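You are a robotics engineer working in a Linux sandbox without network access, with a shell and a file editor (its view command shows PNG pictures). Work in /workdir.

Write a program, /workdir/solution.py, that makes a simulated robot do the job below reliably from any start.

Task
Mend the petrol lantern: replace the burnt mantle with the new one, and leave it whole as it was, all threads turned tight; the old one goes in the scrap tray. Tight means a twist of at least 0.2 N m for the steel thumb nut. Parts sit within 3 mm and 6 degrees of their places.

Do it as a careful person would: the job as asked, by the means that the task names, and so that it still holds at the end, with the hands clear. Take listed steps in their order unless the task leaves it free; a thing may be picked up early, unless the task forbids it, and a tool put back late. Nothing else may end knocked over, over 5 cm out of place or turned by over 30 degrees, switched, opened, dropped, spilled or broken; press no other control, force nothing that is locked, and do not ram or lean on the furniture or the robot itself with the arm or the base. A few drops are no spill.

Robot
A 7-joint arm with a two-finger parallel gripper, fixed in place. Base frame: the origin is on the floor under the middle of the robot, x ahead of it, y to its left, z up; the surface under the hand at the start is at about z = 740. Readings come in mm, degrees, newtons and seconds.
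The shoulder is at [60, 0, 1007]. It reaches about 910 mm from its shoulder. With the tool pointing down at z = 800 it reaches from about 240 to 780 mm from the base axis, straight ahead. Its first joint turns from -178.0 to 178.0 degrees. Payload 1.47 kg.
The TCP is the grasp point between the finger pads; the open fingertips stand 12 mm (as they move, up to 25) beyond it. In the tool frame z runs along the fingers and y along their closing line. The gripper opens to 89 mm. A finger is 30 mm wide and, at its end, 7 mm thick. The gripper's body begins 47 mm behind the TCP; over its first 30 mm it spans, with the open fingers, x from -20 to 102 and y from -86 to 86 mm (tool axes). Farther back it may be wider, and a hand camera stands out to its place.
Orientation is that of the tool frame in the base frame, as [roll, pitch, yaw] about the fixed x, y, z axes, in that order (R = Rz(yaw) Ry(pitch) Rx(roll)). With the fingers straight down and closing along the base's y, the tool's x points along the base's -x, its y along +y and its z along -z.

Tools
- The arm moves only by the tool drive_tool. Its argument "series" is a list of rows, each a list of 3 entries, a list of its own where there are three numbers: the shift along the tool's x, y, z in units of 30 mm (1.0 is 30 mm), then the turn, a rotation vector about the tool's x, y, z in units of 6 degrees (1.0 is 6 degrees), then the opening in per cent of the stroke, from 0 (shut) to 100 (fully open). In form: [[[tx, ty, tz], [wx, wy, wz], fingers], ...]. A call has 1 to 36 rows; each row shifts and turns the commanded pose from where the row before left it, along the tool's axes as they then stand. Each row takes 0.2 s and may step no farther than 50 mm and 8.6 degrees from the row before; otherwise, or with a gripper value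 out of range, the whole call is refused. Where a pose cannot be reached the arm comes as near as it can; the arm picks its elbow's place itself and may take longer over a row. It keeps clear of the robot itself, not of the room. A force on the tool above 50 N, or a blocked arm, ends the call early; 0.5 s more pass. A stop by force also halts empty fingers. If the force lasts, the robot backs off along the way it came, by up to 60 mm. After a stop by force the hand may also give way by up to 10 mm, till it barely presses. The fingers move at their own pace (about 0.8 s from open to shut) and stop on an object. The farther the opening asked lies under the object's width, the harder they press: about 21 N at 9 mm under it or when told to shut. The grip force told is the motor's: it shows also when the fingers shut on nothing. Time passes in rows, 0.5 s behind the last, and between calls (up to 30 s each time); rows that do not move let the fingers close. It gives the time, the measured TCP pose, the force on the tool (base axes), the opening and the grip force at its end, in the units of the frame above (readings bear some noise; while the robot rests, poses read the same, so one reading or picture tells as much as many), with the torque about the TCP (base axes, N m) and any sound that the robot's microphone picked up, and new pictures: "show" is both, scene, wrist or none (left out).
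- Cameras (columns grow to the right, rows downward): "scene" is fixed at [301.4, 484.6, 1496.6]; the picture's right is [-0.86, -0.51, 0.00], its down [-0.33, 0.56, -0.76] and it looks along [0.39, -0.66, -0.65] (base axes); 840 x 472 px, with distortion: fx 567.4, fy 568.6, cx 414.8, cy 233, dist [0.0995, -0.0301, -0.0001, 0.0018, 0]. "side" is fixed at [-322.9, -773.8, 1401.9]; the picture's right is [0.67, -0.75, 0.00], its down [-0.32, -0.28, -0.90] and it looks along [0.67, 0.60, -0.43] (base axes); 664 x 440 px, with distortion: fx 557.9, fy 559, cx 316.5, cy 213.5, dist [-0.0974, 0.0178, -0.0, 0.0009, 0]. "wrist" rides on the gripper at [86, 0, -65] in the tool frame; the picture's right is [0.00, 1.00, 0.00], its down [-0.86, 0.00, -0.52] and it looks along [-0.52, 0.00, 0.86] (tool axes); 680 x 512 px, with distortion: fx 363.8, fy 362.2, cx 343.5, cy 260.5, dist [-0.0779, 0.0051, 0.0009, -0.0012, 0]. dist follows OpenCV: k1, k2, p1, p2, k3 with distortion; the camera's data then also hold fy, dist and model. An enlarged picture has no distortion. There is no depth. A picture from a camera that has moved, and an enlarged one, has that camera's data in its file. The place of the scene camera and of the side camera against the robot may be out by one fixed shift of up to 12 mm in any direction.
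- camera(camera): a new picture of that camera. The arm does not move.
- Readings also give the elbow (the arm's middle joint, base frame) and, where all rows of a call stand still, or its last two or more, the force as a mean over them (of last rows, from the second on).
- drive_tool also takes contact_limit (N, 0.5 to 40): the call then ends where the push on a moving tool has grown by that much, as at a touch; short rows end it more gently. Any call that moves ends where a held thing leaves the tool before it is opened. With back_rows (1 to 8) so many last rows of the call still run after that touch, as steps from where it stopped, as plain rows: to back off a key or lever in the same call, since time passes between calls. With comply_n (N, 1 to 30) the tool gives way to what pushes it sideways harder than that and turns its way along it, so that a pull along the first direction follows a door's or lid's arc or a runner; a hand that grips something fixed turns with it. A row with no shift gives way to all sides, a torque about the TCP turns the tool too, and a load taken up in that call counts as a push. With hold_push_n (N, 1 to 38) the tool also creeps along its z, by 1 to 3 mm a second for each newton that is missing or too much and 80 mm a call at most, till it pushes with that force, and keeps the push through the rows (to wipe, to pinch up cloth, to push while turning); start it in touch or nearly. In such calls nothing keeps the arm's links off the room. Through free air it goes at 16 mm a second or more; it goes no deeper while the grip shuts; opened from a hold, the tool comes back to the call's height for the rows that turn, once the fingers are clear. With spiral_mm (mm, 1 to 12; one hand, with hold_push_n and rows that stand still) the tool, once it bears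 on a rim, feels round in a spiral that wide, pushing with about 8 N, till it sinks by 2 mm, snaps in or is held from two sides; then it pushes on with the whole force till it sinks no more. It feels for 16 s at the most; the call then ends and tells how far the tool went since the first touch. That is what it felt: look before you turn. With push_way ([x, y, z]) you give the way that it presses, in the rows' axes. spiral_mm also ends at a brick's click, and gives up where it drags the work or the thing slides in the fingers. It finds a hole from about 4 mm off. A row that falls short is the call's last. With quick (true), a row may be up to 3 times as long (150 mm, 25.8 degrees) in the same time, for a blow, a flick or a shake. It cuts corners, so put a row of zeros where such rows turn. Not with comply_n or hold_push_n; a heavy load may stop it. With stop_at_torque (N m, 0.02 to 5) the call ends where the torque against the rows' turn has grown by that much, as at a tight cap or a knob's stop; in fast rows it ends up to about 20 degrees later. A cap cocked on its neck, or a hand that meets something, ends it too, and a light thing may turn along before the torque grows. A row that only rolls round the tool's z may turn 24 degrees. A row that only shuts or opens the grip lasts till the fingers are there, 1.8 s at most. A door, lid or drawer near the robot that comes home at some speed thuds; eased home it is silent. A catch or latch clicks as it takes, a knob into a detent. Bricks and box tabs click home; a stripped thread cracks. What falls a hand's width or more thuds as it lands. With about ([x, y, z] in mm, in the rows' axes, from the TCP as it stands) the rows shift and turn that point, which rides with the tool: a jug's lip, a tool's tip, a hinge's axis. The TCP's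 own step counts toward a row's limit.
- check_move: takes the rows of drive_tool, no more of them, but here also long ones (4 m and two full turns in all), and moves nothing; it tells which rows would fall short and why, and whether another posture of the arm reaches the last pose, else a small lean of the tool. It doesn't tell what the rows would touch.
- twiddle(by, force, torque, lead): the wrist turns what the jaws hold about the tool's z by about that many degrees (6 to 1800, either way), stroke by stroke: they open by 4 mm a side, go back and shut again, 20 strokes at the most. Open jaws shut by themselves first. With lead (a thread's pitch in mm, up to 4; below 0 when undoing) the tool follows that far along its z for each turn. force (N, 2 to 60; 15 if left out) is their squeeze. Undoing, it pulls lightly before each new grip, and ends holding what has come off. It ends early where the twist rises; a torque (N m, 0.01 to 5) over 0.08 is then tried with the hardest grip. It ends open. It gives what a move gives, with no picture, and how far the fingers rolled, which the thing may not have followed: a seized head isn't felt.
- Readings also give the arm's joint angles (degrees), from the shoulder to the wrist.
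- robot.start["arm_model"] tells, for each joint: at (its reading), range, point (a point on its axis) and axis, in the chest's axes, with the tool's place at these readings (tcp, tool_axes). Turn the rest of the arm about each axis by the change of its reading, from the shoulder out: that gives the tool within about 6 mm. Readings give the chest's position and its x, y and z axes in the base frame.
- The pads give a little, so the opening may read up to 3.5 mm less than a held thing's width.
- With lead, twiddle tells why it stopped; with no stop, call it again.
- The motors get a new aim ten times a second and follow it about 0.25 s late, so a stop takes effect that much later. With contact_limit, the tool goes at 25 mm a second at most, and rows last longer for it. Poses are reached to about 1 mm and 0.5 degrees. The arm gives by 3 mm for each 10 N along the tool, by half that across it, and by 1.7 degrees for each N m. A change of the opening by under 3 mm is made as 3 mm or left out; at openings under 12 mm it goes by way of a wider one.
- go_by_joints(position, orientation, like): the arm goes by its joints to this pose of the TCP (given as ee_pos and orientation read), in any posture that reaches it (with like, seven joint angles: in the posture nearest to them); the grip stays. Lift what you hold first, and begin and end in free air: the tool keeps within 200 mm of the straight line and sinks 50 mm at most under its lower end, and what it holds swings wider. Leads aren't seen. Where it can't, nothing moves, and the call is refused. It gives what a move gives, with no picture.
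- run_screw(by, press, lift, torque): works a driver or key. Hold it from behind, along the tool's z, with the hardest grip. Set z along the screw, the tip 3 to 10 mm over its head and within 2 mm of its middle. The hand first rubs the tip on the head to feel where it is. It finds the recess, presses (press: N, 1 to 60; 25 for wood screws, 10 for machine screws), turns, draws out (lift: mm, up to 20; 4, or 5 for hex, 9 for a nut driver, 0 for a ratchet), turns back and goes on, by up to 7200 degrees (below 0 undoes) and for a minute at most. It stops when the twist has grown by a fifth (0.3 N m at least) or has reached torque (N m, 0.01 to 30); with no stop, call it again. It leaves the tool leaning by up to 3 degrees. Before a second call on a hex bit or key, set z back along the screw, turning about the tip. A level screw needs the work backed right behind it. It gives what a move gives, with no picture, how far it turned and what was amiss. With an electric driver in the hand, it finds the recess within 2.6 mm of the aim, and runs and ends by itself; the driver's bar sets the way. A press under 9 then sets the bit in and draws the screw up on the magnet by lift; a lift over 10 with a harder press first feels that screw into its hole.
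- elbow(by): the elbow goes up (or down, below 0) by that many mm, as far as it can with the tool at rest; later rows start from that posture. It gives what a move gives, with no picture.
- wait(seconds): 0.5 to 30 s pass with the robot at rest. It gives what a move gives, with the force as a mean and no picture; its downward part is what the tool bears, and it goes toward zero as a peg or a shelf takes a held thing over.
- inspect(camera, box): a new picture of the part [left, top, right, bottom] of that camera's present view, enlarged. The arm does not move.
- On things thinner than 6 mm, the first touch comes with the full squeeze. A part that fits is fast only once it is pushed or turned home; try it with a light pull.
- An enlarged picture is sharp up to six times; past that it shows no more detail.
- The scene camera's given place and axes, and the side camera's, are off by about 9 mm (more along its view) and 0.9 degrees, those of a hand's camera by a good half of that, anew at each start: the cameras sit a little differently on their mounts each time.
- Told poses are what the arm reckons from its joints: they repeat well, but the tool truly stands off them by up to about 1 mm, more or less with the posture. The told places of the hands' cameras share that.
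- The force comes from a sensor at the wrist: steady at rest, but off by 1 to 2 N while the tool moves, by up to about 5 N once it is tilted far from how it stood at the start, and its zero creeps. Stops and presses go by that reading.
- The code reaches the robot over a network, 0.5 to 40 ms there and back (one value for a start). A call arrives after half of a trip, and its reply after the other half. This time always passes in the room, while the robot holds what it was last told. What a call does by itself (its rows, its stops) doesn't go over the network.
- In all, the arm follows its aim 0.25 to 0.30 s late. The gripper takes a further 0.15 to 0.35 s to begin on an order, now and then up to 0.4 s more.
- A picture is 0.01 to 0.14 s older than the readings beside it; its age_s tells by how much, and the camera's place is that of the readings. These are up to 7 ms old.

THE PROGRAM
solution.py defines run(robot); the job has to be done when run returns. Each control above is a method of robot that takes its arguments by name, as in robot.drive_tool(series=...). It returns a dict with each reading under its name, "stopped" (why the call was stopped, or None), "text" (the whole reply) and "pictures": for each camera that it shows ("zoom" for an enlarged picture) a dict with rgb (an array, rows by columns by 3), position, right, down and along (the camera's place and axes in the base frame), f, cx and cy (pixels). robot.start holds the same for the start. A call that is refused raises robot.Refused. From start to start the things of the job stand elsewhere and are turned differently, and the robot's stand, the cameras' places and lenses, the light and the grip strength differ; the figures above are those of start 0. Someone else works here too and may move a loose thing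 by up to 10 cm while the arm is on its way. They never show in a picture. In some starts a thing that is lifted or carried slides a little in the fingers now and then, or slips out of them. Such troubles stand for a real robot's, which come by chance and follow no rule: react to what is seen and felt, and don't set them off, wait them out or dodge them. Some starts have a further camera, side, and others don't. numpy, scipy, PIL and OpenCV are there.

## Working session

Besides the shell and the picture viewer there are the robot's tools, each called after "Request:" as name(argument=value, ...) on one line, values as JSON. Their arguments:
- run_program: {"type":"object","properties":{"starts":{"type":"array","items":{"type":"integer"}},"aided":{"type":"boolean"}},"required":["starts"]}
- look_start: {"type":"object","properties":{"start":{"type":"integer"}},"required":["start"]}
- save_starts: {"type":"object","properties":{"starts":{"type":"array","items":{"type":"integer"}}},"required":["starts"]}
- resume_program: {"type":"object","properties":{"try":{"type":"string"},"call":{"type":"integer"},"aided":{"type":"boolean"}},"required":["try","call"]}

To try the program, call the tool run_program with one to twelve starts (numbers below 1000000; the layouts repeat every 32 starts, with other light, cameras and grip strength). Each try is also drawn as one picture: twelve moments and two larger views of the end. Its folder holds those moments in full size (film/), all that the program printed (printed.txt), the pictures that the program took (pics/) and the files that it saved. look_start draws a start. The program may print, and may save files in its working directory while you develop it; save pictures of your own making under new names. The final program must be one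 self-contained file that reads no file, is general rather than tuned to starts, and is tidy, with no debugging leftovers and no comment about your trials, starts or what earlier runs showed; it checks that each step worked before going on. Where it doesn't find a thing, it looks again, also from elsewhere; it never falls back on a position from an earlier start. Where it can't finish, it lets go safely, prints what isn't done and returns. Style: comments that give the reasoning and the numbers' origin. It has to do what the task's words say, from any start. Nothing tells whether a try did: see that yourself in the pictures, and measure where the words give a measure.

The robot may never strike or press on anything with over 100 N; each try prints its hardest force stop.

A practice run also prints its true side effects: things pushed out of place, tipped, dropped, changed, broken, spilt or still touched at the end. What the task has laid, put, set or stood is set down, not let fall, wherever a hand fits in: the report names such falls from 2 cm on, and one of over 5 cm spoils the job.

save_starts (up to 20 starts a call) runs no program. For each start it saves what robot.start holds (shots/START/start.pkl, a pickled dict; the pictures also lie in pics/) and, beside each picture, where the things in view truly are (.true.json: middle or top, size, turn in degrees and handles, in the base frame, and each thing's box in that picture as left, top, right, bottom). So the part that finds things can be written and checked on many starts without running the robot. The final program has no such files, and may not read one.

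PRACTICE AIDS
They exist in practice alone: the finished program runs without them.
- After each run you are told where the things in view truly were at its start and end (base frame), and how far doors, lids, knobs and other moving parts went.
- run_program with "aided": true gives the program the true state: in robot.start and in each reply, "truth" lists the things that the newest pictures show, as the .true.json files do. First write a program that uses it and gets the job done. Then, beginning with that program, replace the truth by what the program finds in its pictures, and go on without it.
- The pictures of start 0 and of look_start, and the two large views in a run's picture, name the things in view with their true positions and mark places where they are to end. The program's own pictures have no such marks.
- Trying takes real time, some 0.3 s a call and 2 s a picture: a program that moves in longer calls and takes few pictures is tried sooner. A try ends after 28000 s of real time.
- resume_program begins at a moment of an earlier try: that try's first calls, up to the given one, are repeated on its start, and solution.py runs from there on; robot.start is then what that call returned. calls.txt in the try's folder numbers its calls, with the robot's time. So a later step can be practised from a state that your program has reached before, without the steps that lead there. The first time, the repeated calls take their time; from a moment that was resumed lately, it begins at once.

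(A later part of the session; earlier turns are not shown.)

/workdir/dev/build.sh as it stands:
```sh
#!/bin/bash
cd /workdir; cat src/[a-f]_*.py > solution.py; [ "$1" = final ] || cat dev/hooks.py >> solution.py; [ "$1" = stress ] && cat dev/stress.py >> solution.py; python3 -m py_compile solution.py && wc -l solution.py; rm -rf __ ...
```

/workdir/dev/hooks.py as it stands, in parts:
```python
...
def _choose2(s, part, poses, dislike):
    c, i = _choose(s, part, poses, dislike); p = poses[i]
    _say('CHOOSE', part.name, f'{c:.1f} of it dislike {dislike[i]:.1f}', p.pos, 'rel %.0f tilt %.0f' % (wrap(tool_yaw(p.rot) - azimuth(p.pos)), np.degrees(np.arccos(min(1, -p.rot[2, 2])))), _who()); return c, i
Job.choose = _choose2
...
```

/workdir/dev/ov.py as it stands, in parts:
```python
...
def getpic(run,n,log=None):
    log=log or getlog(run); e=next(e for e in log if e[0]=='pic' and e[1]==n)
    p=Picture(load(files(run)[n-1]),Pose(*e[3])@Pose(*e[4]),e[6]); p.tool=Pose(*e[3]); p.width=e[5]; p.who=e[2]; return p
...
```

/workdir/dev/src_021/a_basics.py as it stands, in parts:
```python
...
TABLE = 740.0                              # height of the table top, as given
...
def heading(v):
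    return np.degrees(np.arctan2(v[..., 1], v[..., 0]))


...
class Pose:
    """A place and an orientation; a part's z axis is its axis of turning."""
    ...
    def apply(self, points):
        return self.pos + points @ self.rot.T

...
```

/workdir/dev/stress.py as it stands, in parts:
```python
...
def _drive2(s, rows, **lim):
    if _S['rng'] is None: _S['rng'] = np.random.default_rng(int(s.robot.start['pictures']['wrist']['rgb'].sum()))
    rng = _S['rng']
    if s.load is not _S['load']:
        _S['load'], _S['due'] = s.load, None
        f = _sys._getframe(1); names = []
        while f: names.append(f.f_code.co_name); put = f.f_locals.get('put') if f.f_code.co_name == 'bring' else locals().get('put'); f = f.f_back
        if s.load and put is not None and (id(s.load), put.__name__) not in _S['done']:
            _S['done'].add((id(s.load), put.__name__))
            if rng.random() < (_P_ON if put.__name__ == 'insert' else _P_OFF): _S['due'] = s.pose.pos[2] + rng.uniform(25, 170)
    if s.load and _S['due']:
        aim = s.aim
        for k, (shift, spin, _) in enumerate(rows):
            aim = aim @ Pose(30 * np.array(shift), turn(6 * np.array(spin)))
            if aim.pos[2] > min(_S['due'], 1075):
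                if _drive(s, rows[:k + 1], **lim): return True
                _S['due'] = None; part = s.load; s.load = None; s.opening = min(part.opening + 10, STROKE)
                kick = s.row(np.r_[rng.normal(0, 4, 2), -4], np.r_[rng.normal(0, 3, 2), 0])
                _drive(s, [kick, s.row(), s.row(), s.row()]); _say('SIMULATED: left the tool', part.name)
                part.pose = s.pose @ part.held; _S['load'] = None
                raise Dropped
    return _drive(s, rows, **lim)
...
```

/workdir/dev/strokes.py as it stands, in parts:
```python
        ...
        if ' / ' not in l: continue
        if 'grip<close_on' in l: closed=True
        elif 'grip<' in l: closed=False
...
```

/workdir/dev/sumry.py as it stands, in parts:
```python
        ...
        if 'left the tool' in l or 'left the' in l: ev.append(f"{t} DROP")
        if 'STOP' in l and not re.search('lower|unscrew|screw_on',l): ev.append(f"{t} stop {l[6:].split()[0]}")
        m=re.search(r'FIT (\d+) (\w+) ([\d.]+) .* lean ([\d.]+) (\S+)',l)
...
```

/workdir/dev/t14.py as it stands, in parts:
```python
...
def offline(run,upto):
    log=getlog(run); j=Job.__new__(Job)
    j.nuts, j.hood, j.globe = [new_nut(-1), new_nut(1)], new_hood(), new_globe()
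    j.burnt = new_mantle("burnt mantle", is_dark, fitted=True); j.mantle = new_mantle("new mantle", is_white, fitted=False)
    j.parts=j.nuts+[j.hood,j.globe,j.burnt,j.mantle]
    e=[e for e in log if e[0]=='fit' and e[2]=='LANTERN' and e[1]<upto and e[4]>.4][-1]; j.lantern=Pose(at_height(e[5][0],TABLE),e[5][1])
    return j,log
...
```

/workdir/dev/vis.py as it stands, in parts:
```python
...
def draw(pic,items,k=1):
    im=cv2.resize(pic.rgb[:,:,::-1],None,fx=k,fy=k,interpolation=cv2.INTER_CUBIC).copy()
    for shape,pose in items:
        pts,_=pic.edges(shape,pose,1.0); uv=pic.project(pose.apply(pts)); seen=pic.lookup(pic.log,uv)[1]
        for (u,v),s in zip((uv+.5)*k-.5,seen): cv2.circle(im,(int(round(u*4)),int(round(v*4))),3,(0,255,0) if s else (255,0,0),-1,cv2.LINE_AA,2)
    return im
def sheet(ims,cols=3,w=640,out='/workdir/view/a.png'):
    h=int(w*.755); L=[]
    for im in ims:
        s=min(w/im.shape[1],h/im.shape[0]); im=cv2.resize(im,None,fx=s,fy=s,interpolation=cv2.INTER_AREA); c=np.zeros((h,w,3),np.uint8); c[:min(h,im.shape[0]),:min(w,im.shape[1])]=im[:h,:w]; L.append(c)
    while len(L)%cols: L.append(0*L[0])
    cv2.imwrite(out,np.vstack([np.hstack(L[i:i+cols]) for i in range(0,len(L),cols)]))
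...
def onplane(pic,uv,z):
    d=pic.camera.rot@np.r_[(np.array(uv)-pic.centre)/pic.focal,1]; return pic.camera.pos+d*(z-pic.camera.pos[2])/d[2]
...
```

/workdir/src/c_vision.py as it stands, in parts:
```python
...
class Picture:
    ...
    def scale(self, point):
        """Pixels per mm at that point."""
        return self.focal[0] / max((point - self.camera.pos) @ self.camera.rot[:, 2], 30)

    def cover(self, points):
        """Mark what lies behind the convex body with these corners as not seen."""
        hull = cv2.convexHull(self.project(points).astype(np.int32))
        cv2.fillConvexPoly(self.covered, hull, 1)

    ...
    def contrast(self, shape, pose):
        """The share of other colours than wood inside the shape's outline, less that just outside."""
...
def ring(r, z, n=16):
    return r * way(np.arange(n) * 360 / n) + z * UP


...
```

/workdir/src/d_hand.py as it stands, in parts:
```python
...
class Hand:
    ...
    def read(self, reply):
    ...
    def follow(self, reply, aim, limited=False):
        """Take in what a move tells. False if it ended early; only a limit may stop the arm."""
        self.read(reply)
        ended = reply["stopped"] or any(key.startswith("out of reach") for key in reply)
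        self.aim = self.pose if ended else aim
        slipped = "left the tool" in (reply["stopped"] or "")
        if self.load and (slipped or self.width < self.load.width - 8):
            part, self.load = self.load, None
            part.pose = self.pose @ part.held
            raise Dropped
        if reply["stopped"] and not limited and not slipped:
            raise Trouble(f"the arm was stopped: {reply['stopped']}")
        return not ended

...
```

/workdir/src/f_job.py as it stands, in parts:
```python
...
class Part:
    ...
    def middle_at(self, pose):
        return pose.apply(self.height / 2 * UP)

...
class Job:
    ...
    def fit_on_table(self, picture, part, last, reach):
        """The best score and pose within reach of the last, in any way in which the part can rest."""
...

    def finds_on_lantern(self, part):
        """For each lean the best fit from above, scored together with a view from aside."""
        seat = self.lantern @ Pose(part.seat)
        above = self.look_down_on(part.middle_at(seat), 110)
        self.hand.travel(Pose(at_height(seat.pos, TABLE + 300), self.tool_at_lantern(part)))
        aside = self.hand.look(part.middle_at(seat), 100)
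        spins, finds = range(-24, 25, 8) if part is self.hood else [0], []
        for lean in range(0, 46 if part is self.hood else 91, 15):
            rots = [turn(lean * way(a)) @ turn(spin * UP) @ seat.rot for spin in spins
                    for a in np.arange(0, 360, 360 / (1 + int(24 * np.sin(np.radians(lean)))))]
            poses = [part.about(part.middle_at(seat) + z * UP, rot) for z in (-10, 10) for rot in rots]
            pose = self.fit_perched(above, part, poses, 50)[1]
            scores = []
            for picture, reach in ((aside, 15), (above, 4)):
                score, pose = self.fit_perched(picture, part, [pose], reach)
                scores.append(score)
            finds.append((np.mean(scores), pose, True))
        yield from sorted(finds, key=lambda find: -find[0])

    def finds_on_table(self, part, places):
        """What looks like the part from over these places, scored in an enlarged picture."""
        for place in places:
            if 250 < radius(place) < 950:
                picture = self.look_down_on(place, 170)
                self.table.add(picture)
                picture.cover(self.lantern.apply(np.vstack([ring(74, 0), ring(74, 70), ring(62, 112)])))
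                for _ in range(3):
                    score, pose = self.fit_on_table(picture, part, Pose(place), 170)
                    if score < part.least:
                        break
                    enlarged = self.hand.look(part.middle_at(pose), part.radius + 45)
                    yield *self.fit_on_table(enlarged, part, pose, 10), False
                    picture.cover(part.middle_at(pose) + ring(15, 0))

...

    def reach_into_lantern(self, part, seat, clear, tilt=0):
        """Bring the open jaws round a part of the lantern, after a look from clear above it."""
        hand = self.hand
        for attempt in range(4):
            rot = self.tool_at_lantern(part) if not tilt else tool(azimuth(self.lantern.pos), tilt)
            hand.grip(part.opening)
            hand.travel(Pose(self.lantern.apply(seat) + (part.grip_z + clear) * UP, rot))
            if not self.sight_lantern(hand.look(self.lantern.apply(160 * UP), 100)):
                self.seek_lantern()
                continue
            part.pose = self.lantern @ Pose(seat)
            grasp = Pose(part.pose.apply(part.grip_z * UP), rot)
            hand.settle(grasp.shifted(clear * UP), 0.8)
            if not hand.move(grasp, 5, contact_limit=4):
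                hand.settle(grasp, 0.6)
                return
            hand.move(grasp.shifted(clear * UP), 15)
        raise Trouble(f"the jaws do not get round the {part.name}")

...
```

View /workdir/view/a.png

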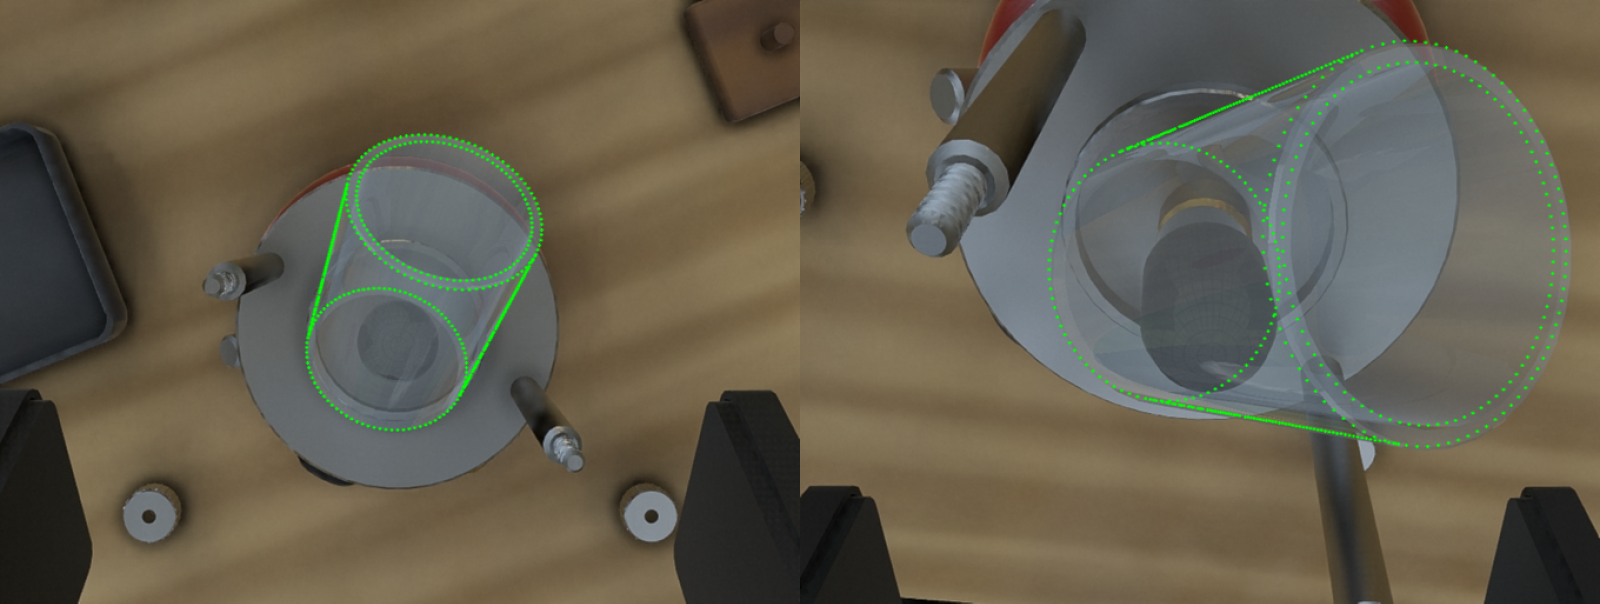

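```bash
cd /workdir && cat > dev/t15.py <<'EOF'
# offline: fit_on_table on logged seek pictures: t15.py RUN part n...
import sys; B_=sys.argv[1:]; sys.argv=sys.argv[:1]
exec(open('/workdir/dev/t14.py').read())
run,name=B_[:2]; j,log=offline(run,int(B_[2])); part=dict(nut0=j.nuts[0],nut1=j.nuts[1],hood=j.hood,globe=j.globe,burnt=j.burnt,mantle=j.mantle)[name]
ims=[]
for n in map(int,B_[2:]):
    p=getpic(run,n,log); c=onplane(p,p.size/2,TABLE+10); t=time.time()
    wide=p.size[0]/p.scale(c)>200
    if wide: p.cover(j.lantern.apply(np.vstack([ring(74, 0), ring(74, 70), ring(62, 112)])))
    s,q=j.fit_on_table(p,part,Pose(c),170 if wide else 15)
    print(n,'wide' if wide else 'zoom',f'{s:.2f} c{p.contrast(part.shape,q):.2f}',part.middle_at(q),f'lean {q.lean:.0f} to {heading(q.rot[:,2]):.0f} {time.time()-t:.0f}s'); ims.append(draw(p,[(part.shape,q)]))
sheet(ims,4,450)
EOF
python3 dev/t15.py 021_start10 nut0 59 60 61 62 63 64 65 66 67 68 69 70; dev/build.sh stress
```

```text
59 wide 1.20 c0.85 [ 385.97 -277.8   748.99] lean 0 to 0 0s
60 zoom 0.93 c0.86 [ 351.01 -374.09  752.5 ] lean 90 to -20 1s
61 zoom 0.88 c0.84 [ 352.46 -374.23  752.5 ] lean 90 to -21 1s
62 wide 0.97 c0.85 [ 350.82 -373.64  752.5 ] lean 90 to -21 10s
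63 zoom 0.89 c0.88 [ 350.56 -372.78  752.5 ] lean 90 to -20 1s
64 zoom 0.82 c0.85 [ 353.   -373.29  752.5 ] lean 90 to -20 1s
65 wide 0.94 c0.85 [ 350.82 -373.44  752.5 ] lean 90 to -20 10s
66 wide 0.52 c0.00 [ 524.08 -335.43  749.  ] lean 0 to 0 16s
67 wide 1.06 c0.94 [ 386.23 -278.8   748.99] lean 0 to 0 0s
68 wide 0.95 c0.92 [ 386.15 -276.92  748.99] lean 0 to 0 9s
69 zoom 0.46 c0.22 [ 159.86 -182.12  752.5 ] lean 90 to 51 1s
70 zoom 0.39 c0.00 [ 125.6  -163.39  752.5 ] lean 90 to -120 1s
1659 solution.py
```

Request:
run_program(starts=[23,26,27,28,29,31,6,10,3,5,7,0], aided=true)

```text
start 23: the program ran to its end; ended at 464 s after 149 calls; force stops 0; side effects: none; picture: runs/022_start23/film.png
truly, at the start (base frame, mm): red petrol lantern middle [274.0, -481.0, 843.0], turned -158.0 degrees; new mantle middle [346.0, -694.0, 763.0], turned -6.0 degrees; glass globe middle [274.0, -481.0, 886.0], turned -158.0 degrees; lantern hood middle [274.0, -481.0, 953.0], turned -158.0 degrees; steel thumb nut middle [324.0, -461.0, 941.0], turned -158.0 degrees; steel thumb nut middle [225.0, -501.0, 941.0], turned -158.0 degrees; burnt mantle middle [274.0, -481.0, 882.0], turned -158.0 degrees; lamp scrap top [495.0, -438.0, 744.0], turned -135.0 degrees
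truly, at the end (base frame, mm): red petrol lantern middle [274.0, -481.0, 843.0], turned -158.0 degrees; new mantle middle [388.0, -728.0, 763.0], turned 115.0 degrees; glass globe middle [274.0, -482.0, 886.0], turned -158.0 degrees; lantern hood middle [274.0, -481.0, 953.0], turned -158.0 degrees; steel thumb nut middle [323.0, -462.0, 941.0], turned -158.0 degrees; steel thumb nut middle [309.0, -1054.0, 753.0], turned 83.0 degrees; burnt mantle middle [274.0, -481.0, 882.0], turned -158.0 degrees; lamp scrap top [495.0, -438.0, 744.0], turned -135.0 degrees; mantle block middle [184.0, -693.0, 756.0], turned -135.0 degrees; lantern leaflet middle [624.0, -644.0, 873.0], turned -141.0 degrees; scrap tray middle [495.0, -438.0, 754.0], turned -135.0 degrees
The nut slipped out of the fingers.
Stopped: the arm was stopped: stopped in row 7: the arm was blocked (forearm on something outside); the commanded pose is now the measured one. Not done: take the first nut off; take the second nut off; take the hood off; take the globe off; put the burnt mantle in the tray; put the new mantle on; put the globe on; put the hood on; screw the first nut on; screw the second nut on; put the lantern back in its place; check the lantern.

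start 26: the program ran to its end; ended at 327 s after 169 calls; force stops 2, the hardest at 63 N; side effects: lamp nut1 is still touched; picture: runs/022_start26/film.png
truly, at the start (base frame, mm): red petrol lantern middle [379.0, -586.0, 843.0], turned -96.0 degrees; new mantle middle [182.0, -574.0, 763.0], turned -11.0 degrees; glass globe middle [379.0, -586.0, 886.0], turned -96.0 degrees; lantern hood middle [379.0, -586.0, 953.0], turned -96.0 degrees; steel thumb nut middle [384.0, -534.0, 941.0], turned -96.0 degrees; steel thumb nut middle [373.0, -639.0, 941.0], turned -96.0 degrees; burnt mantle middle [379.0, -586.0, 882.0], turned -96.0 degrees; lamp scrap top [530.0, -403.0, 744.0], turned -135.0 degrees
truly, at the end (base frame, mm): red petrol lantern middle [360.0, -554.0, 843.0], turned -115.0 degrees; new mantle middle [179.0, -576.0, 763.0], turned -7.0 degrees; glass globe middle [360.0, -554.0, 886.0], turned -115.0 degrees; lantern hood middle [360.0, -554.0, 953.0], turned -115.0 degrees; steel thumb nut middle [382.0, -506.0, 941.0], turned -115.0 degrees; steel thumb nut middle [264.0, -461.0, 799.0], turned 139.0 degrees; burnt mantle middle [360.0, -554.0, 882.0], turned -115.0 degrees; lamp scrap top [530.0, -403.0, 744.0], turned -135.0 degrees; mantle block middle [219.0, -658.0, 756.0], turned -135.0 degrees; scrap tray middle [530.0, -403.0, 754.0], turned -135.0 degrees
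The nut slipped out of the fingers.
The nut slipped out of the fingers.
The hand could not be cleared: the arm was stopped: stopped in row 3: the force on the tool passed its limit at 63 N (the readings are from after the stop); the commanded pose is now the measured one
Stopped: the arm was stopped: stopped in row 4: the force on the tool passed its limit at 59 N (the readings are from after the stop); the commanded pose is now the measured one. Not done: take the first nut off; take the second nut off; take the hood off; take the globe off; put the burnt mantle in the tray; put the new mantle on; put the globe on; put the hood on; screw the first nut on; screw the second nut on; put the lantern back in its place; check the lantern.

start 27: the program ran to its end; ended at 708 s after 322 calls; force stops 0; side effects: lamp mantle old is still touched; picture: runs/022_start27/film.png
truly, at the start (base frame, mm): red petrol lantern middle [655.0, -102.0, 843.0], turned -76.0 degrees; new mantle middle [659.0, -237.0, 763.0], turned 103.0 degrees; glass globe middle [655.0, -102.0, 886.0], turned -76.0 degrees; lantern hood middle [655.0, -102.0, 953.0], turned -76.0 degrees; steel thumb nut middle [642.0, -51.0, 941.0], turned -76.0 degrees; steel thumb nut middle [668.0, -154.0, 941.0], turned -76.0 degrees; burnt mantle middle [655.0, -102.0, 882.0], turned -76.0 degrees; lamp scrap top [560.0, 90.0, 744.0], turned -90.0 degrees; scrap tray middle [560.0, 90.0, 754.0], turned -90.0 degrees
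truly, at the end (base frame, mm): red petrol lantern middle [654.0, -102.0, 843.0], turned -76.0 degrees; new mantle middle [659.0, -237.0, 763.0], turned 103.0 degrees; glass globe middle [398.0, -34.0, 781.0], turned -76.0 degrees; lantern hood middle [381.0, -183.0, 764.0], turned -71.0 degrees; steel thumb nut middle [517.0, -46.0, 749.0], turned -20.0 degrees; steel thumb nut middle [515.0, -181.0, 749.0], turned 125.0 degrees; burnt mantle middle [654.0, -102.0, 926.0], turned -76.0 degrees; lamp scrap top [560.0, 90.0, 744.0], turned -90.0 degrees; scrap tray middle [560.0, 90.0, 754.0], turned -90.0 degrees; mantle block middle [520.0, -310.0, 756.0], turned -90.0 degrees; lantern leaflet middle [895.0, 82.0, 873.0], turned -86.0 degrees
The nut slipped out of the fingers.
The hood slipped out of the fingers.
(rests)))
              ~~~~~~~~~~~^^^^^^^^^^^^^^^^^^^^^^^^^^^^^^^^^^^^^^^^^^^^^^^^^^
  File "solution.py", line 1608, in _choose2
    c, i = _choose(s, part, poses, dislike); p = poses[i]
           ~~~~~~~^^^^^^^^^^^^^^^^^^^^^^^^^
  File "solution.py", line 1071, in choose
    costs = self.table.costs(poses, part.opening, self.posts(part)) + dislike
                                                  ~~~~~~~~~~^^^^^^
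  File "solution.py", line 1063, in posts
    core += [(13, 165)] * (self.burnt.fitted or self.mantle.fitted) + [(29, 187)] * self.globe.fitted
            ~~~~~~~~~~~~^~~~~~~~~~~~~~~~~~~~~~~~~~~~~~~~~~~~~~~~~~~
TypeError: can't multiply sequence by non-int of type 'numpy.bool'

start 28: the program ran to its end; ended at 418 s after 142 calls; force stops 0; side effects: none; picture: runs/022_start28/film.png
truly, at the start (base frame, mm): red petrol lantern middle [510.0, 15.0, 843.0], turned -104.0 degrees; new mantle middle [452.0, -270.0, 763.0], turned 34.0 degrees; glass globe middle [510.0, 15.0, 886.0], turned -104.0 degrees; lantern hood middle [510.0, 15.0, 953.0], turned -104.0 degrees; steel thumb nut middle [522.0, 67.0, 941.0], turned -104.0 degrees; steel thumb nut middle [498.0, -36.0, 941.0], turned -104.0 degrees; burnt mantle middle [510.0, 15.0, 882.0], turned -104.0 degrees; lamp scrap top [560.0, 190.0, 744.0], turned -90.0 degrees
truly, at the end (base frame, mm): 
The nut slipped out of the fingers.
Stopped: the nut is not to be found. Not done: take the first nut off; take the second nut off; take the hood off; take the globe off; put the burnt mantle in the tray; put the new mantle on; put the globe on; put the hood on; screw the first nut on; screw the second nut on; put the lantern back in its place; check the lantern.

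start 29: the program ran to its end; ended at 826 s after 273 calls; force stops 0; side effects: lamp nut0 on the floor; picture: runs/022_start29/film.png
truly, at the start (base frame, mm): red petrol lantern middle [334.0, -505.0, 843.0], turned -108.0 degrees; new mantle middle [528.0, -606.0, 763.0], turned 76.0 degrees; glass globe middle [334.0, -505.0, 886.0], turned -108.0 degrees; lantern hood middle [334.0, -505.0, 953.0], turned -108.0 degrees; steel thumb nut middle [351.0, -455.0, 941.0], turned -108.0 degrees; steel thumb nut middle [318.0, -556.0, 941.0], turned -108.0 degrees; burnt mantle middle [334.0, -505.0, 882.0], turned -108.0 degrees; lamp scrap top [566.0, -438.0, 744.0], turned -135.0 degrees
truly, at the end (base frame, mm): red petrol lantern middle [335.0, -506.0, 843.0], turned -107.0 degrees; new mantle middle [528.0, -606.0, 763.0], turned 76.0 degrees; glass globe middle [335.0, -505.0, 886.0], turned -107.0 degrees; lantern hood middle [334.0, -506.0, 953.0], turned -107.0 degrees; steel thumb nut middle [224.0, -86.0, 15.0], turned -100.0 degrees; steel thumb nut middle [186.0, -566.0, 749.0], turned 5.0 degrees; burnt mantle middle [335.0, -505.0, 882.0], turned -107.0 degrees; lamp scrap top [566.0, -438.0, 744.0], turned -135.0 degrees; lantern leaflet middle [684.0, -732.0, 873.0], turned -138.0 degrees; scrap tray middle [566.0, -438.0, 754.0], turned -135.0 degrees; mantle block middle [255.0, -693.0, 756.0], turned -135.0 degrees
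The nut slipped out of the fingers.
The nut slipped out of the fingers.
Stopped: the nut is not to be found. Not done: take the second nut off; take the hood off; take the globe off; put the burnt mantle in the tray; put the new mantle on; put the globe on; put the hood on; screw the first nut on; screw the second nut on; put the lantern back in its place; check the lantern.

start 31: the program ran to its end; ended at 2235 s after 505 calls; force stops 0; side effects: none; picture: runs/022_start31/film.png
truly, at the start (base frame, mm): red petrol lantern middle [440.0, -433.0, 843.0], turned -175.0 degrees; new mantle middle [157.0, -569.0, 763.0], turned -134.0 degrees; glass globe middle [440.0, -433.0, 886.0], turned -175.0 degrees; lantern hood middle [440.0, -433.0, 953.0], turned -175.0 degrees; steel thumb nut middle [493.0, -428.0, 941.0], turned -175.0 degrees; steel thumb nut middle [387.0, -437.0, 941.0], turned -175.0 degrees; burnt mantle middle [440.0, -433.0, 882.0], turned -175.0 degrees; lamp scrap top [566.0, -297.0, 744.0], turned -135.0 degrees; mantle block middle [255.0, -552.0, 756.0], turned -135.0 degrees
truly, at the end (base frame, mm): red petrol lantern middle [440.0, -433.0, 843.0], turned -175.0 degrees; new mantle middle [157.0, -569.0, 763.0], turned -134.0 degrees; glass globe middle [439.0, -434.0, 886.0], turned -175.0 degrees; lantern hood middle [472.0, -375.0, 931.0], turned 120.0 degrees; steel thumb nut middle [523.0, -439.0, 751.0], turned 26.0 degrees; steel thumb nut middle [588.0, 49.0, 753.0], turned -106.0 degrees; burnt mantle middle [440.0, -433.0, 882.0], turned -175.0 degrees; lamp scrap top [565.0, -298.0, 744.0], turned -135.0 degrees; scrap tray middle [565.0, -298.0, 754.0], turned -135.0 degrees; lantern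 leaflet middle [746.0, -528.0, 873.0], turned -140.0 degrees; mantle block middle [255.0, -552.0, 756.0], turned -135.0 degrees
The nut slipped out of the fingers.
The nut slipped out of the fingers.
Stopped: the nut is not to be found. Not done: take the second nut off; take the hood off; take the globe off; put the burnt mantle in the tray; put the new mantle on; put the globe on; put the hood on; screw the first nut on; screw the second nut on; put the lantern back in its place; check the lantern.

start 6: the program ran to its end; ended at 336 s after 210 calls; force stops 0; side effects: none; picture: runs/022_start6/film.png
truly, at the start (base frame, mm): red petrol lantern middle [262.0, -472.0, 843.0], turned 177.0 degrees; new mantle middle [335.0, -625.0, 763.0], turned 64.0 degrees; glass globe middle [262.0, -472.0, 886.0], turned 177.0 degrees; lantern hood middle [262.0, -472.0, 953.0], turned 177.0 degrees; steel thumb nut middle [315.0, -475.0, 941.0], turned 177.0 degrees; steel thumb nut middle [209.0, -470.0, 941.0], turned 177.0 degrees; burnt mantle middle [262.0, -472.0, 882.0], turned 177.0 degrees; lamp scrap top [460.0, -403.0, 744.0], turned -135.0 degrees; scrap tray middle [460.0, -403.0, 754.0], turned -135.0 degrees
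truly, at the end (base frame, mm): red petrol lantern middle [262.0, -472.0, 843.0], turned 177.0 degrees; new mantle middle [335.0, -625.0, 763.0], turned 64.0 degrees; glass globe middle [277.0, -460.0, 895.0], turned 172.0 degrees; lantern hood middle [404.0, -206.0, 764.0], turned 177.0 degrees; steel thumb nut middle [332.0, -334.0, 749.0], turned -35.0 degrees; steel thumb nut middle [114.0, -426.0, 749.0], turned -33.0 degrees; burnt mantle middle [263.0, -472.0, 883.0], turned -179.0 degrees; lamp scrap top [460.0, -403.0, 744.0], turned -135.0 degrees; scrap tray middle [460.0, -403.0, 754.0], turned -135.0 degrees; mantle block middle [148.0, -658.0, 756.0], turned -135.0 degrees; lantern leaflet middle [613.0, -626.0, 873.0], turned -150.0 degrees
The globe slipped out of the fingers.
ke)
              ~~~~~~~~~~~^^^^^^^^^^^^^^^^^^^^^^
  File "solution.py", line 1608, in _choose2
    c, i = _choose(s, part, poses, dislike); p = poses[i]
           ~~~~~~~^^^^^^^^^^^^^^^^^^^^^^^^^
  File "solution.py", line 1071, in choose
    costs = self.table.costs(poses, part.opening, self.posts(part)) + dislike
                                                  ~~~~~~~~~~^^^^^^
  File "solution.py", line 1063, in posts
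    core += [(13, 165)] * (self.burnt.fitted or self.mantle.fitted) + [(29, 187)] * self.globe.fitted
                                                                      ~~~~~~~~~~~~^~~~~~~~~~~~~~~~~~~
TypeError: can't multiply sequence by non-int of type 'numpy.bool'

start 10: the program ran to its end; ended at 499 s after 221 calls; force stops 0; side effects: none; picture: runs/022_start10/film.png
truly, at the start (base frame, mm): red petrol lantern middle [389.0, -507.0, 843.0], turned 170.0 degrees; new mantle middle [180.0, -546.0, 763.0], turned 174.0 degrees; glass globe middle [389.0, -507.0, 886.0], turned 170.0 degrees; lantern hood middle [389.0, -507.0, 953.0], turned 170.0 degrees; steel thumb nut middle [441.0, -517.0, 941.0], turned 170.0 degrees; steel thumb nut middle [337.0, -498.0, 941.0], turned 170.0 degrees; burnt mantle middle [389.0, -507.0, 882.0], turned 170.0 degrees; lamp scrap top [530.0, -332.0, 744.0], turned -135.0 degrees; mantle block middle [219.0, -587.0, 756.0], turned -135.0 degrees
truly, at the end (base frame, mm): red petrol lantern middle [387.0, -507.0, 843.0], turned 169.0 degrees; new mantle middle [180.0, -546.0, 763.0], turned 174.0 degrees; glass globe middle [387.0, -508.0, 886.0], turned 169.0 degrees; lantern hood middle [532.0, -182.0, 764.0], turned 148.0 degrees; steel thumb nut middle [253.0, -419.0, 749.0], turned -55.0 degrees; steel thumb nut middle [337.0, -369.0, 749.0], turned -38.0 degrees; burnt mantle middle [387.0, -507.0, 882.0], turned 169.0 degrees; lamp scrap top [530.0, -332.0, 744.0], turned -135.0 degrees; scrap tray middle [530.0, -332.0, 754.0], turned -135.0 degrees; lantern leaflet middle [604.0, -666.0, 873.0], turned -133.0 degrees
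The hood slipped out of the fingers.
~^^^^^^
  File "solution.py", line 1163, in pick_up
    cost, i = self.choose(part, poses, dislike)
              ~~~~~~~~~~~^^^^^^^^^^^^^^^^^^^^^^
  File "solution.py", line 1608, in _choose2
    c, i = _choose(s, part, poses, dislike); p = poses[i]
           ~~~~~~~^^^^^^^^^^^^^^^^^^^^^^^^^
  File "solution.py", line 1071, in choose
    costs = self.table.costs(poses, part.opening, self.posts(part)) + dislike
                                                  ~~~~~~~~~~^^^^^^
  File "solution.py", line 1064, in posts
    core += [(42, 208), (21, 237)] * self.hood.fitted
            ~~~~~~~~~~~~~~~~~~~~~~~^~~~~~~~~~~~~~~~~~
TypeError: can't multiply sequence by non-int of type 'numpy.bool'

start 3: the program ran to its end; ended at 809 s after 213 calls; force stops 0; side effects: none; picture: runs/022_start3/film.png
truly, at the start (base frame, mm): red petrol lantern middle [505.0, -3.0, 843.0], turned -55.0 degrees; new mantle middle [425.0, -176.0, 763.0], turned 68.0 degrees; glass globe middle [505.0, -3.0, 886.0], turned -55.0 degrees; lantern hood middle [505.0, -3.0, 953.0], turned -55.0 degrees; steel thumb nut middle [475.0, 41.0, 941.0], turned -55.0 degrees; steel thumb nut middle [536.0, -46.0, 941.0], turned -55.0 degrees; burnt mantle middle [505.0, -3.0, 882.0], turned -55.0 degrees; lamp scrap top [560.0, 240.0, 744.0], turned -90.0 degrees
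truly, at the end (base frame, mm): red petrol lantern middle [505.0, -3.0, 843.0], turned -55.0 degrees; new mantle middle [425.0, -176.0, 763.0], turned 68.0 degrees; glass globe middle [505.0, -3.0, 886.0], turned -55.0 degrees; lantern hood middle [505.0, -3.0, 953.0], turned -55.0 degrees; steel thumb nut middle [475.0, 41.0, 941.0], turned -55.0 degrees; steel thumb nut middle [568.0, 159.0, 752.0], turned 69.0 degrees; burnt mantle middle [505.0, -3.0, 882.0], turned -55.0 degrees; lamp scrap top [560.0, 239.0, 744.0], turned -90.0 degrees; mantle block middle [520.0, -160.0, 756.0], turned -90.0 degrees; scrap tray middle [560.0, 239.0, 754.0], turned -90.0 degrees; lantern leaflet middle [795.0, 216.0, 873.0], turned -96.0 degrees
The nut slipped out of the fingers.
Stopped: the nut is not to be found. Not done: take the first nut off; take the second nut off; take the hood off; take the globe off; put the burnt mantle in the tray; put the new mantle on; put the globe on; put the hood on; screw the first nut on; screw the second nut on; put the lantern back in its place; check the lantern.

start 5: the program ran to its end; ended at 440 s after 216 calls; force stops 0; side effects: none; picture: runs/022_start5/film.png
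truly, at the start (base frame, mm): red petrol lantern middle [666.0, -173.0, 843.0], turned -93.0 degrees; new mantle middle [510.0, -287.0, 763.0], turned 160.0 degrees; glass globe middle [666.0, -173.0, 886.0], turned -93.0 degrees; lantern hood middle [666.0, -173.0, 953.0], turned -93.0 degrees; steel thumb nut middle [668.0, -121.0, 941.0], turned -93.0 degrees; steel thumb nut middle [663.0, -226.0, 941.0], turned -93.0 degrees; burnt mantle middle [666.0, -173.0, 882.0], turned -93.0 degrees; lamp scrap top [572.0, 53.0, 744.0], turned 110.0 degrees; mantle block middle [520.0, -210.0, 756.0], turned -90.0 degrees
truly, at the end (base frame, mm): red petrol lantern middle [666.0, -174.0, 843.0], turned -93.0 degrees; new mantle middle [510.0, -287.0, 763.0], turned 160.0 degrees; glass globe middle [665.0, -173.0, 886.0], turned -91.0 degrees; lantern hood middle [415.0, -247.0, 764.0], turned -68.0 degrees; steel thumb nut middle [459.0, -27.0, 749.0], turned 68.0 degrees; steel thumb nut middle [510.0, -96.0, 749.0], turned 61.0 degrees; burnt mantle middle [666.0, -173.0, 882.0], turned -93.0 degrees; lamp scrap top [572.0, 53.0, 744.0], turned 110.0 degrees; mantle block middle [518.0, -209.0, 756.0], turned -90.0 degrees; scrap tray middle [572.0, 53.0, 754.0], turned 110.0 degrees
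The hood slipped out of the fingers.
~^^^^^^
  File "solution.py", line 1163, in pick_up
    cost, i = self.choose(part, poses, dislike)
              ~~~~~~~~~~~^^^^^^^^^^^^^^^^^^^^^^
  File "solution.py", line 1608, in _choose2
    c, i = _choose(s, part, poses, dislike); p = poses[i]
           ~~~~~~~^^^^^^^^^^^^^^^^^^^^^^^^^
  File "solution.py", line 1071, in choose
    costs = self.table.costs(poses, part.opening, self.posts(part)) + dislike
                                                  ~~~~~~~~~~^^^^^^
  File "solution.py", line 1064, in posts
    core += [(42, 208), (21, 237)] * self.hood.fitted
            ~~~~~~~~~~~~~~~~~~~~~~~^~~~~~~~~~~~~~~~~~
TypeError: can't multiply sequence by non-int of type 'numpy.bool'

start 7: the program ran to its end; ended at 416 s after 247 calls; force stops 0; side effects: lamp mantle old is still touched; picture: runs/022_start7/film.png
truly, at the start (base frame, mm): red petrol lantern middle [406.0, -475.0, 843.0], turned -86.0 degrees; new mantle middle [216.0, -543.0, 763.0], turned -141.0 degrees; glass globe middle [406.0, -475.0, 886.0], turned -86.0 degrees; lantern hood middle [406.0, -475.0, 953.0], turned -86.0 degrees; steel thumb nut middle [402.0, -422.0, 941.0], turned -86.0 degrees; steel thumb nut middle [410.0, -527.0, 941.0], turned -86.0 degrees; burnt mantle middle [406.0, -475.0, 882.0], turned -86.0 degrees; lamp scrap top [601.0, -332.0, 744.0], turned -135.0 degrees
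truly, at the end (base frame, mm): red petrol lantern middle [406.0, -475.0, 843.0], turned -86.0 degrees; new mantle middle [216.0, -543.0, 763.0], turned -141.0 degrees; glass globe middle [296.0, -324.0, 781.0], turned -86.0 degrees; lantern hood middle [526.0, -151.0, 764.0], turned -86.0 degrees; steel thumb nut middle [403.0, -308.0, 749.0], turned 141.0 degrees; steel thumb nut middle [259.0, -447.0, 749.0], turned 136.0 degrees; burnt mantle middle [406.0, -475.0, 926.0], turned -86.0 degrees; lamp scrap top [601.0, -332.0, 744.0], turned -135.0 degrees; mantle block middle [290.0, -587.0, 756.0], turned -135.0 degrees; scrap tray middle [601.0, -332.0, 754.0], turned -135.0 degrees; lantern leaflet middle [730.0, -696.0, 873.0], turned -131.0 degrees
The nut slipped out of the fingers.
(rests)))
              ~~~~~~~~~~~^^^^^^^^^^^^^^^^^^^^^^^^^^^^^^^^^^^^^^^^^^^^^^^^^^
  File "solution.py", line 1608, in _choose2
    c, i = _choose(s, part, poses, dislike); p = poses[i]
           ~~~~~~~^^^^^^^^^^^^^^^^^^^^^^^^^
  File "solution.py", line 1071, in choose
    costs = self.table.costs(poses, part.opening, self.posts(part)) + dislike
                                                  ~~~~~~~~~~^^^^^^
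  File "solution.py", line 1063, in posts
    core += [(13, 165)] * (self.burnt.fitted or self.mantle.fitted) + [(29, 187)] * self.globe.fitted
            ~~~~~~~~~~~~^~~~~~~~~~~~~~~~~~~~~~~~~~~~~~~~~~~~~~~~~~~
TypeError: can't multiply sequence by non-int of type 'numpy.bool'

start 0: the program ran to its end; ended at 569 s after 235 calls; force stops 0; side effects: none; picture: runs/022_start0/film.png
truly, at the start (base frame, mm): red petrol lantern middle [616.0, -164.0, 843.0], turned -99.0 degrees; new mantle middle [424.0, -348.0, 763.0], turned -147.0 degrees; glass globe middle [616.0, -164.0, 886.0], turned -99.0 degrees; lantern hood middle [616.0, -164.0, 953.0], turned -99.0 degrees; steel thumb nut middle [624.0, -111.0, 941.0], turned -99.0 degrees; steel thumb nut middle [608.0, -216.0, 941.0], turned -99.0 degrees; burnt mantle middle [616.0, -164.0, 882.0], turned -99.0 degrees; lamp scrap top [560.0, 40.0, 744.0], turned -90.0 degrees
truly, at the end (base frame, mm): red petrol lantern middle [615.0, -164.0, 843.0], turned -100.0 degrees; new mantle middle [424.0, -348.0, 763.0], turned -147.0 degrees; glass globe middle [615.0, -164.0, 886.0], turned -100.0 degrees; lantern hood middle [735.0, -210.0, 765.0], turned -136.0 degrees; steel thumb nut middle [451.0, -86.0, 749.0], turned 22.0 degrees; steel thumb nut middle [474.0, -263.0, 749.0], turned 36.0 degrees; burnt mantle middle [615.0, -164.0, 882.0], turned -100.0 degrees; lamp scrap top [560.0, 40.0, 744.0], turned -90.0 degrees; lantern leaflet middle [896.0, -39.0, 873.0], turned -103.0 degrees; mantle block middle [520.0, -360.0, 756.0], turned -90.0 degrees
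The hood slipped out of the fingers.
Stopped: the hood is not to be found. Not done: take the hood off; take the globe off; put the burnt mantle in the tray; put the new mantle on; put the globe on; put the hood on; screw the first nut on; screw the second nut on; put the lantern back in its place; check the lantern.
```

```bash
cd /workdir && cat > dev/rec.sh <<'EOF'
#!/bin/bash
# dev/rec.sh RUN [from] [max]: the gist of the recoveries
awk -v f=${2:-0} '$1>=f' /workdir/runs/$1/trace.txt | python3 -c "
import sys,re
on=${2:-0}>0; out=[]; low=0
for l in sys.stdin:
    l=l.rstrip()
    if 'left the tool' in l: on=True
    if not on: continue
    t=l[:6].strip(); tr=' '.join(x.strip() for x in l.split('|')[1:] if 'lantern' not in x)
    if 'SIMULATED' in l or 'left the tool' in l: out.append(t+' DROP '+l.split('tool')[-1][:14]+' '+tr+prev)
    elif 'SCORE' in l:
        m=re.search(r'SCORE (\d+) (\S+) (\S+) (\[.*\]) (lean \S+ to \S+) (\S+)',l); w=m[6].split('<')[0]
        if w=='finds_on_lantern':
            if float(m[3])>.72: out.append(f'{t} L p{m[1]} {m[3]} '+str([int(float(x)) for x in m[4][1:-1].split()])+' '+m[5])
        elif w=='finds_on_table' and float(m[3])<.6: pass
        else: out.append(f'{t} {w[:5]} p{m[1]} {m[3]} '+str([int(float(x)) for x in m[4][1:-1].split()])+' '+m[5])
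    elif 'FOUND' in l: out.append(l.strip())
    elif 'CHOOSE' in l: out.append(re.sub(r' +',' ',l.strip().replace('of it dislike ','/')).split('<')[0])
    elif 'STOP' in l and not re.search('lower|unscrew|screw_on',l) or 'out of reach' in l or 'REFUSED' in l: out.append(re.sub(r' (M|q) \S+','',l.strip())[:150])
    elif 'grip<close_on' in l: out.append(t+' grip w'+l.split(' w ')[1][:4])
    if 'SIMULATED' not in l: prev=' '+tr
    if 'FIT' in l and 'LANTERN' in l and 'reach_into' in l: on=${2:-0}>0
o=[]
for x in out:
    if not(o and 'grip w' in x and 'grip w' in o[-1]): o.append(x)
print('\n'.join(o[:${3:-40}]))
"
EOF
chmod +x dev/rec.sh; for s in 23 26; do echo == $s; dev/rec.sh 022_start$s 0 40; done
```

```text
== 23
== 26Traceback (most recent call last):
  File "<string>", line 9, in <module>
    if 'SIMULATED' in l or 'left the tool' in l: out.append(t+' DROP '+l.split('tool')[-1][:14]+' '+tr+prev)
                                                                                                       ^^^^
NameError: name 'prev' is not defined
Traceback (most recent call last):
  File "<string>", line 9, in <module>
    if 'SIMULATED' in l or 'left the tool' in l: out.append(t+' DROP '+l.split('tool')[-1][:14]+' '+tr+prev)
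                                                                                                       ^^^^
NameError: name 'prev' is not defined
```

```bash
cd /workdir && for s in 28 3 0; do echo == $s; dev/rec.sh 022_start$s 0 24; done; for s in 27 29 31 6 10 5 7; do echo == $s; dev/rec.sh 022_start$s 0 400 | grep -E "DROP|FOUND" | head -8; done
```

```text
== 28
== 3
== 0
== 27
== 29
== 31
== 6
== 10
== 5
== 7Traceback (most recent call last):
  File "<string>", line 9, in <module>
    if 'SIMULATED' in l or 'left the tool' in l: out.append(t+' DROP '+l.split('tool')[-1][:14]+' '+tr+prev)
                                                                                                       ^^^^
NameError: name 'prev' is not defined
Traceback (most recent call last):
  File "<string>", line 9, in <module>
    if 'SIMULATED' in l or 'left the tool' in l: out.append(t+' DROP '+l.split('tool')[-1][:14]+' '+tr+prev)
                                                                                                       ^^^^
NameError: name 'prev' is not defined
Traceback (most recent call last):
  File "<string>", line 9, in <module>
    if 'SIMULATED' in l or 'left the tool' in l: out.append(t+' DROP '+l.split('tool')[-1][:14]+' '+tr+prev)
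                                                                                                       ^^^^
NameError: name 'prev' is not defined
Traceback (most recent call last):
  File "<string>", line 9, in <module>
    if 'SIMULATED' in l or 'left the tool' in l: out.append(t+' DROP '+l.split('tool')[-1][:14]+' '+tr+prev)
                                                                                                       ^^^^
NameError: name 'prev' is not defined
Traceback (most recent call last):
  File "<string>", line 9, in <module>
    if 'SIMULATED' in l or 'left the tool' in l: out.append(t+' DROP '+l.split('tool')[-1][:14]+' '+tr+prev)
                                                                                                       ^^^^
NameError: name 'prev' is not defined
Traceback (most recent call last):
  File "<string>", line 9, in <module>
    if 'SIMULATED' in l or 'left the tool' in l: out.append(t+' DROP '+l.split('tool')[-1][:14]+' '+tr+prev)
                                                                                                       ^^^^
NameError: name 'prev' is not defined
Traceback (most recent call last):
  File "<string>", line 9, in <module>
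    if 'SIMULATED' in l or 'left the tool' in l: out.append(t+' DROP '+l.split('tool')[-1][:14]+' '+tr+prev)
                                                                                                       ^^^^
NameError: name 'prev' is not defined
Traceback (most recent call last):
  File "<string>", line 9, in <module>
    if 'SIMULATED' in l or 'left the tool' in l: out.append(t+' DROP '+l.split('tool')[-1][:14]+' '+tr+prev)
                                                                                                       ^^^^
NameError: name 'prev' is not defined
Traceback (most recent call last):
  File "<string>", line 9, in <module>
    if 'SIMULATED' in l or 'left the tool' in l: out.append(t+' DROP '+l.split('tool')[-1][:14]+' '+tr+prev)
                                                                                                       ^^^^
NameError: name 'prev' is not defined
Traceback (most recent call last):
  File "<string>", line 9, in <module>
    if 'SIMULATED' in l or 'left the tool' in l: out.append(t+' DROP '+l.split('tool')[-1][:14]+' '+tr+prev)
                                                                                                       ^^^^
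NameError: name 'prev' is not defined
```

```bash
cd /workdir && sed -i 's/out=\[\]; low=0/out=[]; prev=str()/' dev/rec.sh; for s in 23 26; do echo == $s; dev/rec.sh 022_start$s 0 36; done 2>&1 | cut -c1-170
```

```text
== 23
145.0 DROP  nut 
179.7 finds p26 0.69 [196, -464, 749] lean 0 to 0
186.8 finds p28 0.62 [420, -439, 751] lean 50 to -41
207.1 finds p30 0.71 [426, -443, 749] lean 0 to 0
207.1 finds p31 0.62 [430, -453, 752] lean 90 to -136
253.0 finds p36 0.68 [385, -727, 749] lean 0 to 0
253.0 finds p37 0.73 [389, -728, 749] lean 0 to 0
302.9 finds p40 0.60 [116, -154, 752] lean 90 to -118
401.6 finds p46 0.67 [390, -722, 749] lean 0 to 0
401.6 finds p47 0.71 [391, -723, 749] lean 180 to -90
412.9 finds p48 0.72 [380, -729, 749] lean 0 to 0
412.9 finds p49 0.76 [380, -728, 749] lean 180 to -90
412.9 FOUND nut [ 380.2 -728.8  749. ] lean 180 to -90 perched False fitted False
412.9 CHOOSE nut 137.3 /0.0 [ 371.92 -720.53 767.99] rel 22 tilt 60 pick_up
461.6 move<travel 8  354.1 -703.5 903.6 / -179.8 -60.1 -44.9 F 0.3 0.3 0.7 w 40.1 STOP 7: the arm was blocked (forearm on something    | globe (274, -
== 26
167.5 DROP  nut 
203.2 finds p28 0.63 [163, -571, 751] lean 50 to -28
203.2 finds p29 0.68 [164, -574, 749] lean 180 to -28
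213.8 finds p30 0.65 [522, -475, 749] lean 0 to 0
213.8 finds p30 0.70 [486, -446, 752] lean 90 to -137
241.1 finds p35 1.07 [96, -443, 752] lean 90 to -149
241.1 finds p36 0.88 [96, -443, 752] lean 90 to -150
250.3 finds p37 0.93 [95, -443, 752] lean 90 to -149
250.3 finds p38 1.06 [95, -443, 752] lean 90 to -149
250.3 FOUND nut [  95.3 -443.   752.5] lean 90 to -149 perched False fitted False
250.3 CHOOSE nut 6.0 /6.0 [ 92.12 -444.88 771. ] rel 117 tilt 0 pick_up
260.4 sight p39 0.96 [95, -443, 752] lean 90 to -148
264.7 sight p40 0.93 [95, -443, 752] lean 90 to -150
267.8 grip w24.4
270.6 CHOOSE nut 1.3 /1.3 [ 133.54 -481.81 770.97] rel -48 tilt 0 park
272.3 DROP ; the commande nut (77, -456, 749) y161 t180 
278.2 finds p42 1.16 [76, -457, 749] lean 180 to -90
278.2 finds p43 1.00 [76, -456, 749] lean 180 to -90
278.2 FOUND nut [  76.7 -456.9  749. ] lean 180 to -90 perched False fitted False
278.2 CHOOSE nut 6.0 /6.0 [ 76.74 -456.9 767.5 ] rel 88 tilt 0 pick_up
297.7 sight p44 0.97 [76, -456, 749] lean 180 to -90
302.3 sight p45 0.88 [76, -456, 748] lean 180 to -90
306.5 grip w24.4
309.4 CHOOSE nut 895.0 /356.4 [ 118.38 -539.6 752.49] rel -68 tilt 90 park
319.3 move<settle 4  147.3 -525.9 800.3 / 91.6 -18.8 -61.8 F -1.4 1.4 8.0 w 24.4 STOP 4: the force on the tool passed its limit at    | nut (134, -532
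319.3 CHOOSE nut 661.1 /75.0 [ 253.36 -473.43 752.49] rel -63 tilt 90 park
326.9 move<settle 4  273.9 -450.4 799.9 / 92.0 -19.6 -41.4 F -0.9 2.5 7.9 w 24.4 STOP 3: the force on the tool passed its limit at    | nut (264, -461
```

```bash
cd /workdir && (for s in 28 3 0; do echo == $s; dev/rec.sh 022_start$s 0 16; done; for s in 27 29 31 6 10 5 7; do echo == $s; dev/rec.sh 022_start$s 0 400 | grep -E "DROP|FOUND" | head -7; done) 2>&1 | cut -c1-150
```

```text
== 28
149.5 DROP  nut 
184.6 finds p26 0.61 [438, -43, 752] lean 90 to -104
203.6 finds p29 0.60 [740, 48, 752] lean 90 to -160
203.6 finds p29 0.60 [732, 69, 752] lean 90 to -159
256.5 finds p33 0.64 [183, -114, 752] lean 90 to -75
378.8 finds p42 0.63 [185, -139, 752] lean 90 to -108
397.2 finds p45 0.79 [845, -143, 752] lean 90 to 112
397.2 finds p45 0.77 [821, -145, 752] lean 90 to -70
== 3
148.7 DROP  nut 
184.2 finds p26 0.65 [687, 22, 751] lean 50 to 150
248.6 finds p33 0.79 [566, 158, 752] lean 90 to 160
248.6 finds p34 0.91 [565, 158, 752] lean 90 to 159
248.6 FOUND nut [565.9 158.4 752.5] lean 90 to 159 perched False fitted False
248.6 CHOOSE nut 55.7 /10.5 [560.62 161.1 771.04] rel -53 tilt 15 pick_up
259.8 sight p35 0.89 [566, 159, 752] lean 90 to 157
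264.8 move<go_round 11 [4] 560.3 163.8 790.3 / -179.9 -15.0 -35.6 F -0.6 -0.2 1.6 w 40.0 STOP 9: limited; the commanded pose now lies on th   | nut (5
288.4 finds p37 0.67 [593, 186, 749] lean 0 to 0
389.7 finds p42 0.90 [566, 159, 752] lean 90 to 158
389.7 finds p43 0.69 [564, 159, 752] lean 90 to 159
412.9 finds p45 0.80 [691, 25, 752] lean 90 to -95
412.9 finds p46 0.61 [695, 23, 752] lean 90 to -94
412.9 finds p45 0.62 [710, 23, 752] lean 90 to -97
460.7 finds p48 0.66 [694, 107, 752] lean 90 to 172
548.2 finds p54 0.70 [541, -162, 752] lean 90 to -7
== 0
311.2 DROP  hood 
== 27
267.6 DROP  nut 
488.7 FOUND nut [641.9 -49.9 945.8] lean 5 to -57 perched True fitted True
600.0 DROP  hood  
605.9 FOUND hood [ 655.2 -102.8  952.9] lean 0 to -147 perched True fitted True
== 29
141.7 DROP  nut 
411.2 FOUND nut [ 317.9 -555.8  951.8] lean 8 to -43 perched True fitted False
566.9 DROP  nut  
== 31
155.8 DROP  nut 
215.2 FOUND nut [ 431.1 -193.4  751. ] lean 49 to -144 perched False fitted False
359.6 DROP  nut  
489.1 FOUND nut [ 522.  -439.8  750.9] lean 50 to -115 perched False fitted False
833.7 FOUND nut [ 521.8 -441.1  750.9] lean 50 to -115 perched False fitted False
1136.7 FOUND nut [ 520.8 -438.3  751. ] lean 50 to -121 perched False fitted False
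1496.1 FOUND nut [ 521.4 -439.7  750.9] lean 50 to -114 perched False fitted False
== 6
329.4 DROP  globe 
336.2 FOUND globe [ 276.6 -458.3  892.1] lean 43 to 38 perched True fitted False
== 10
302.3 DROP  hood 
489.7 FOUND hood [ 529.6 -182.9  764.1] lean 0 to 0 perched False fitted False
== 5
313.2 DROP  hood 
417.8 FOUND hood [ 414.7 -249.2  764. ] lean 0 to 0 perched False fitted False
== 7
268.6 DROP  nut 
304.9 FOUND nut [ 409.7 -364.7  751. ] lean 50 to 70 perched False fitted False
```

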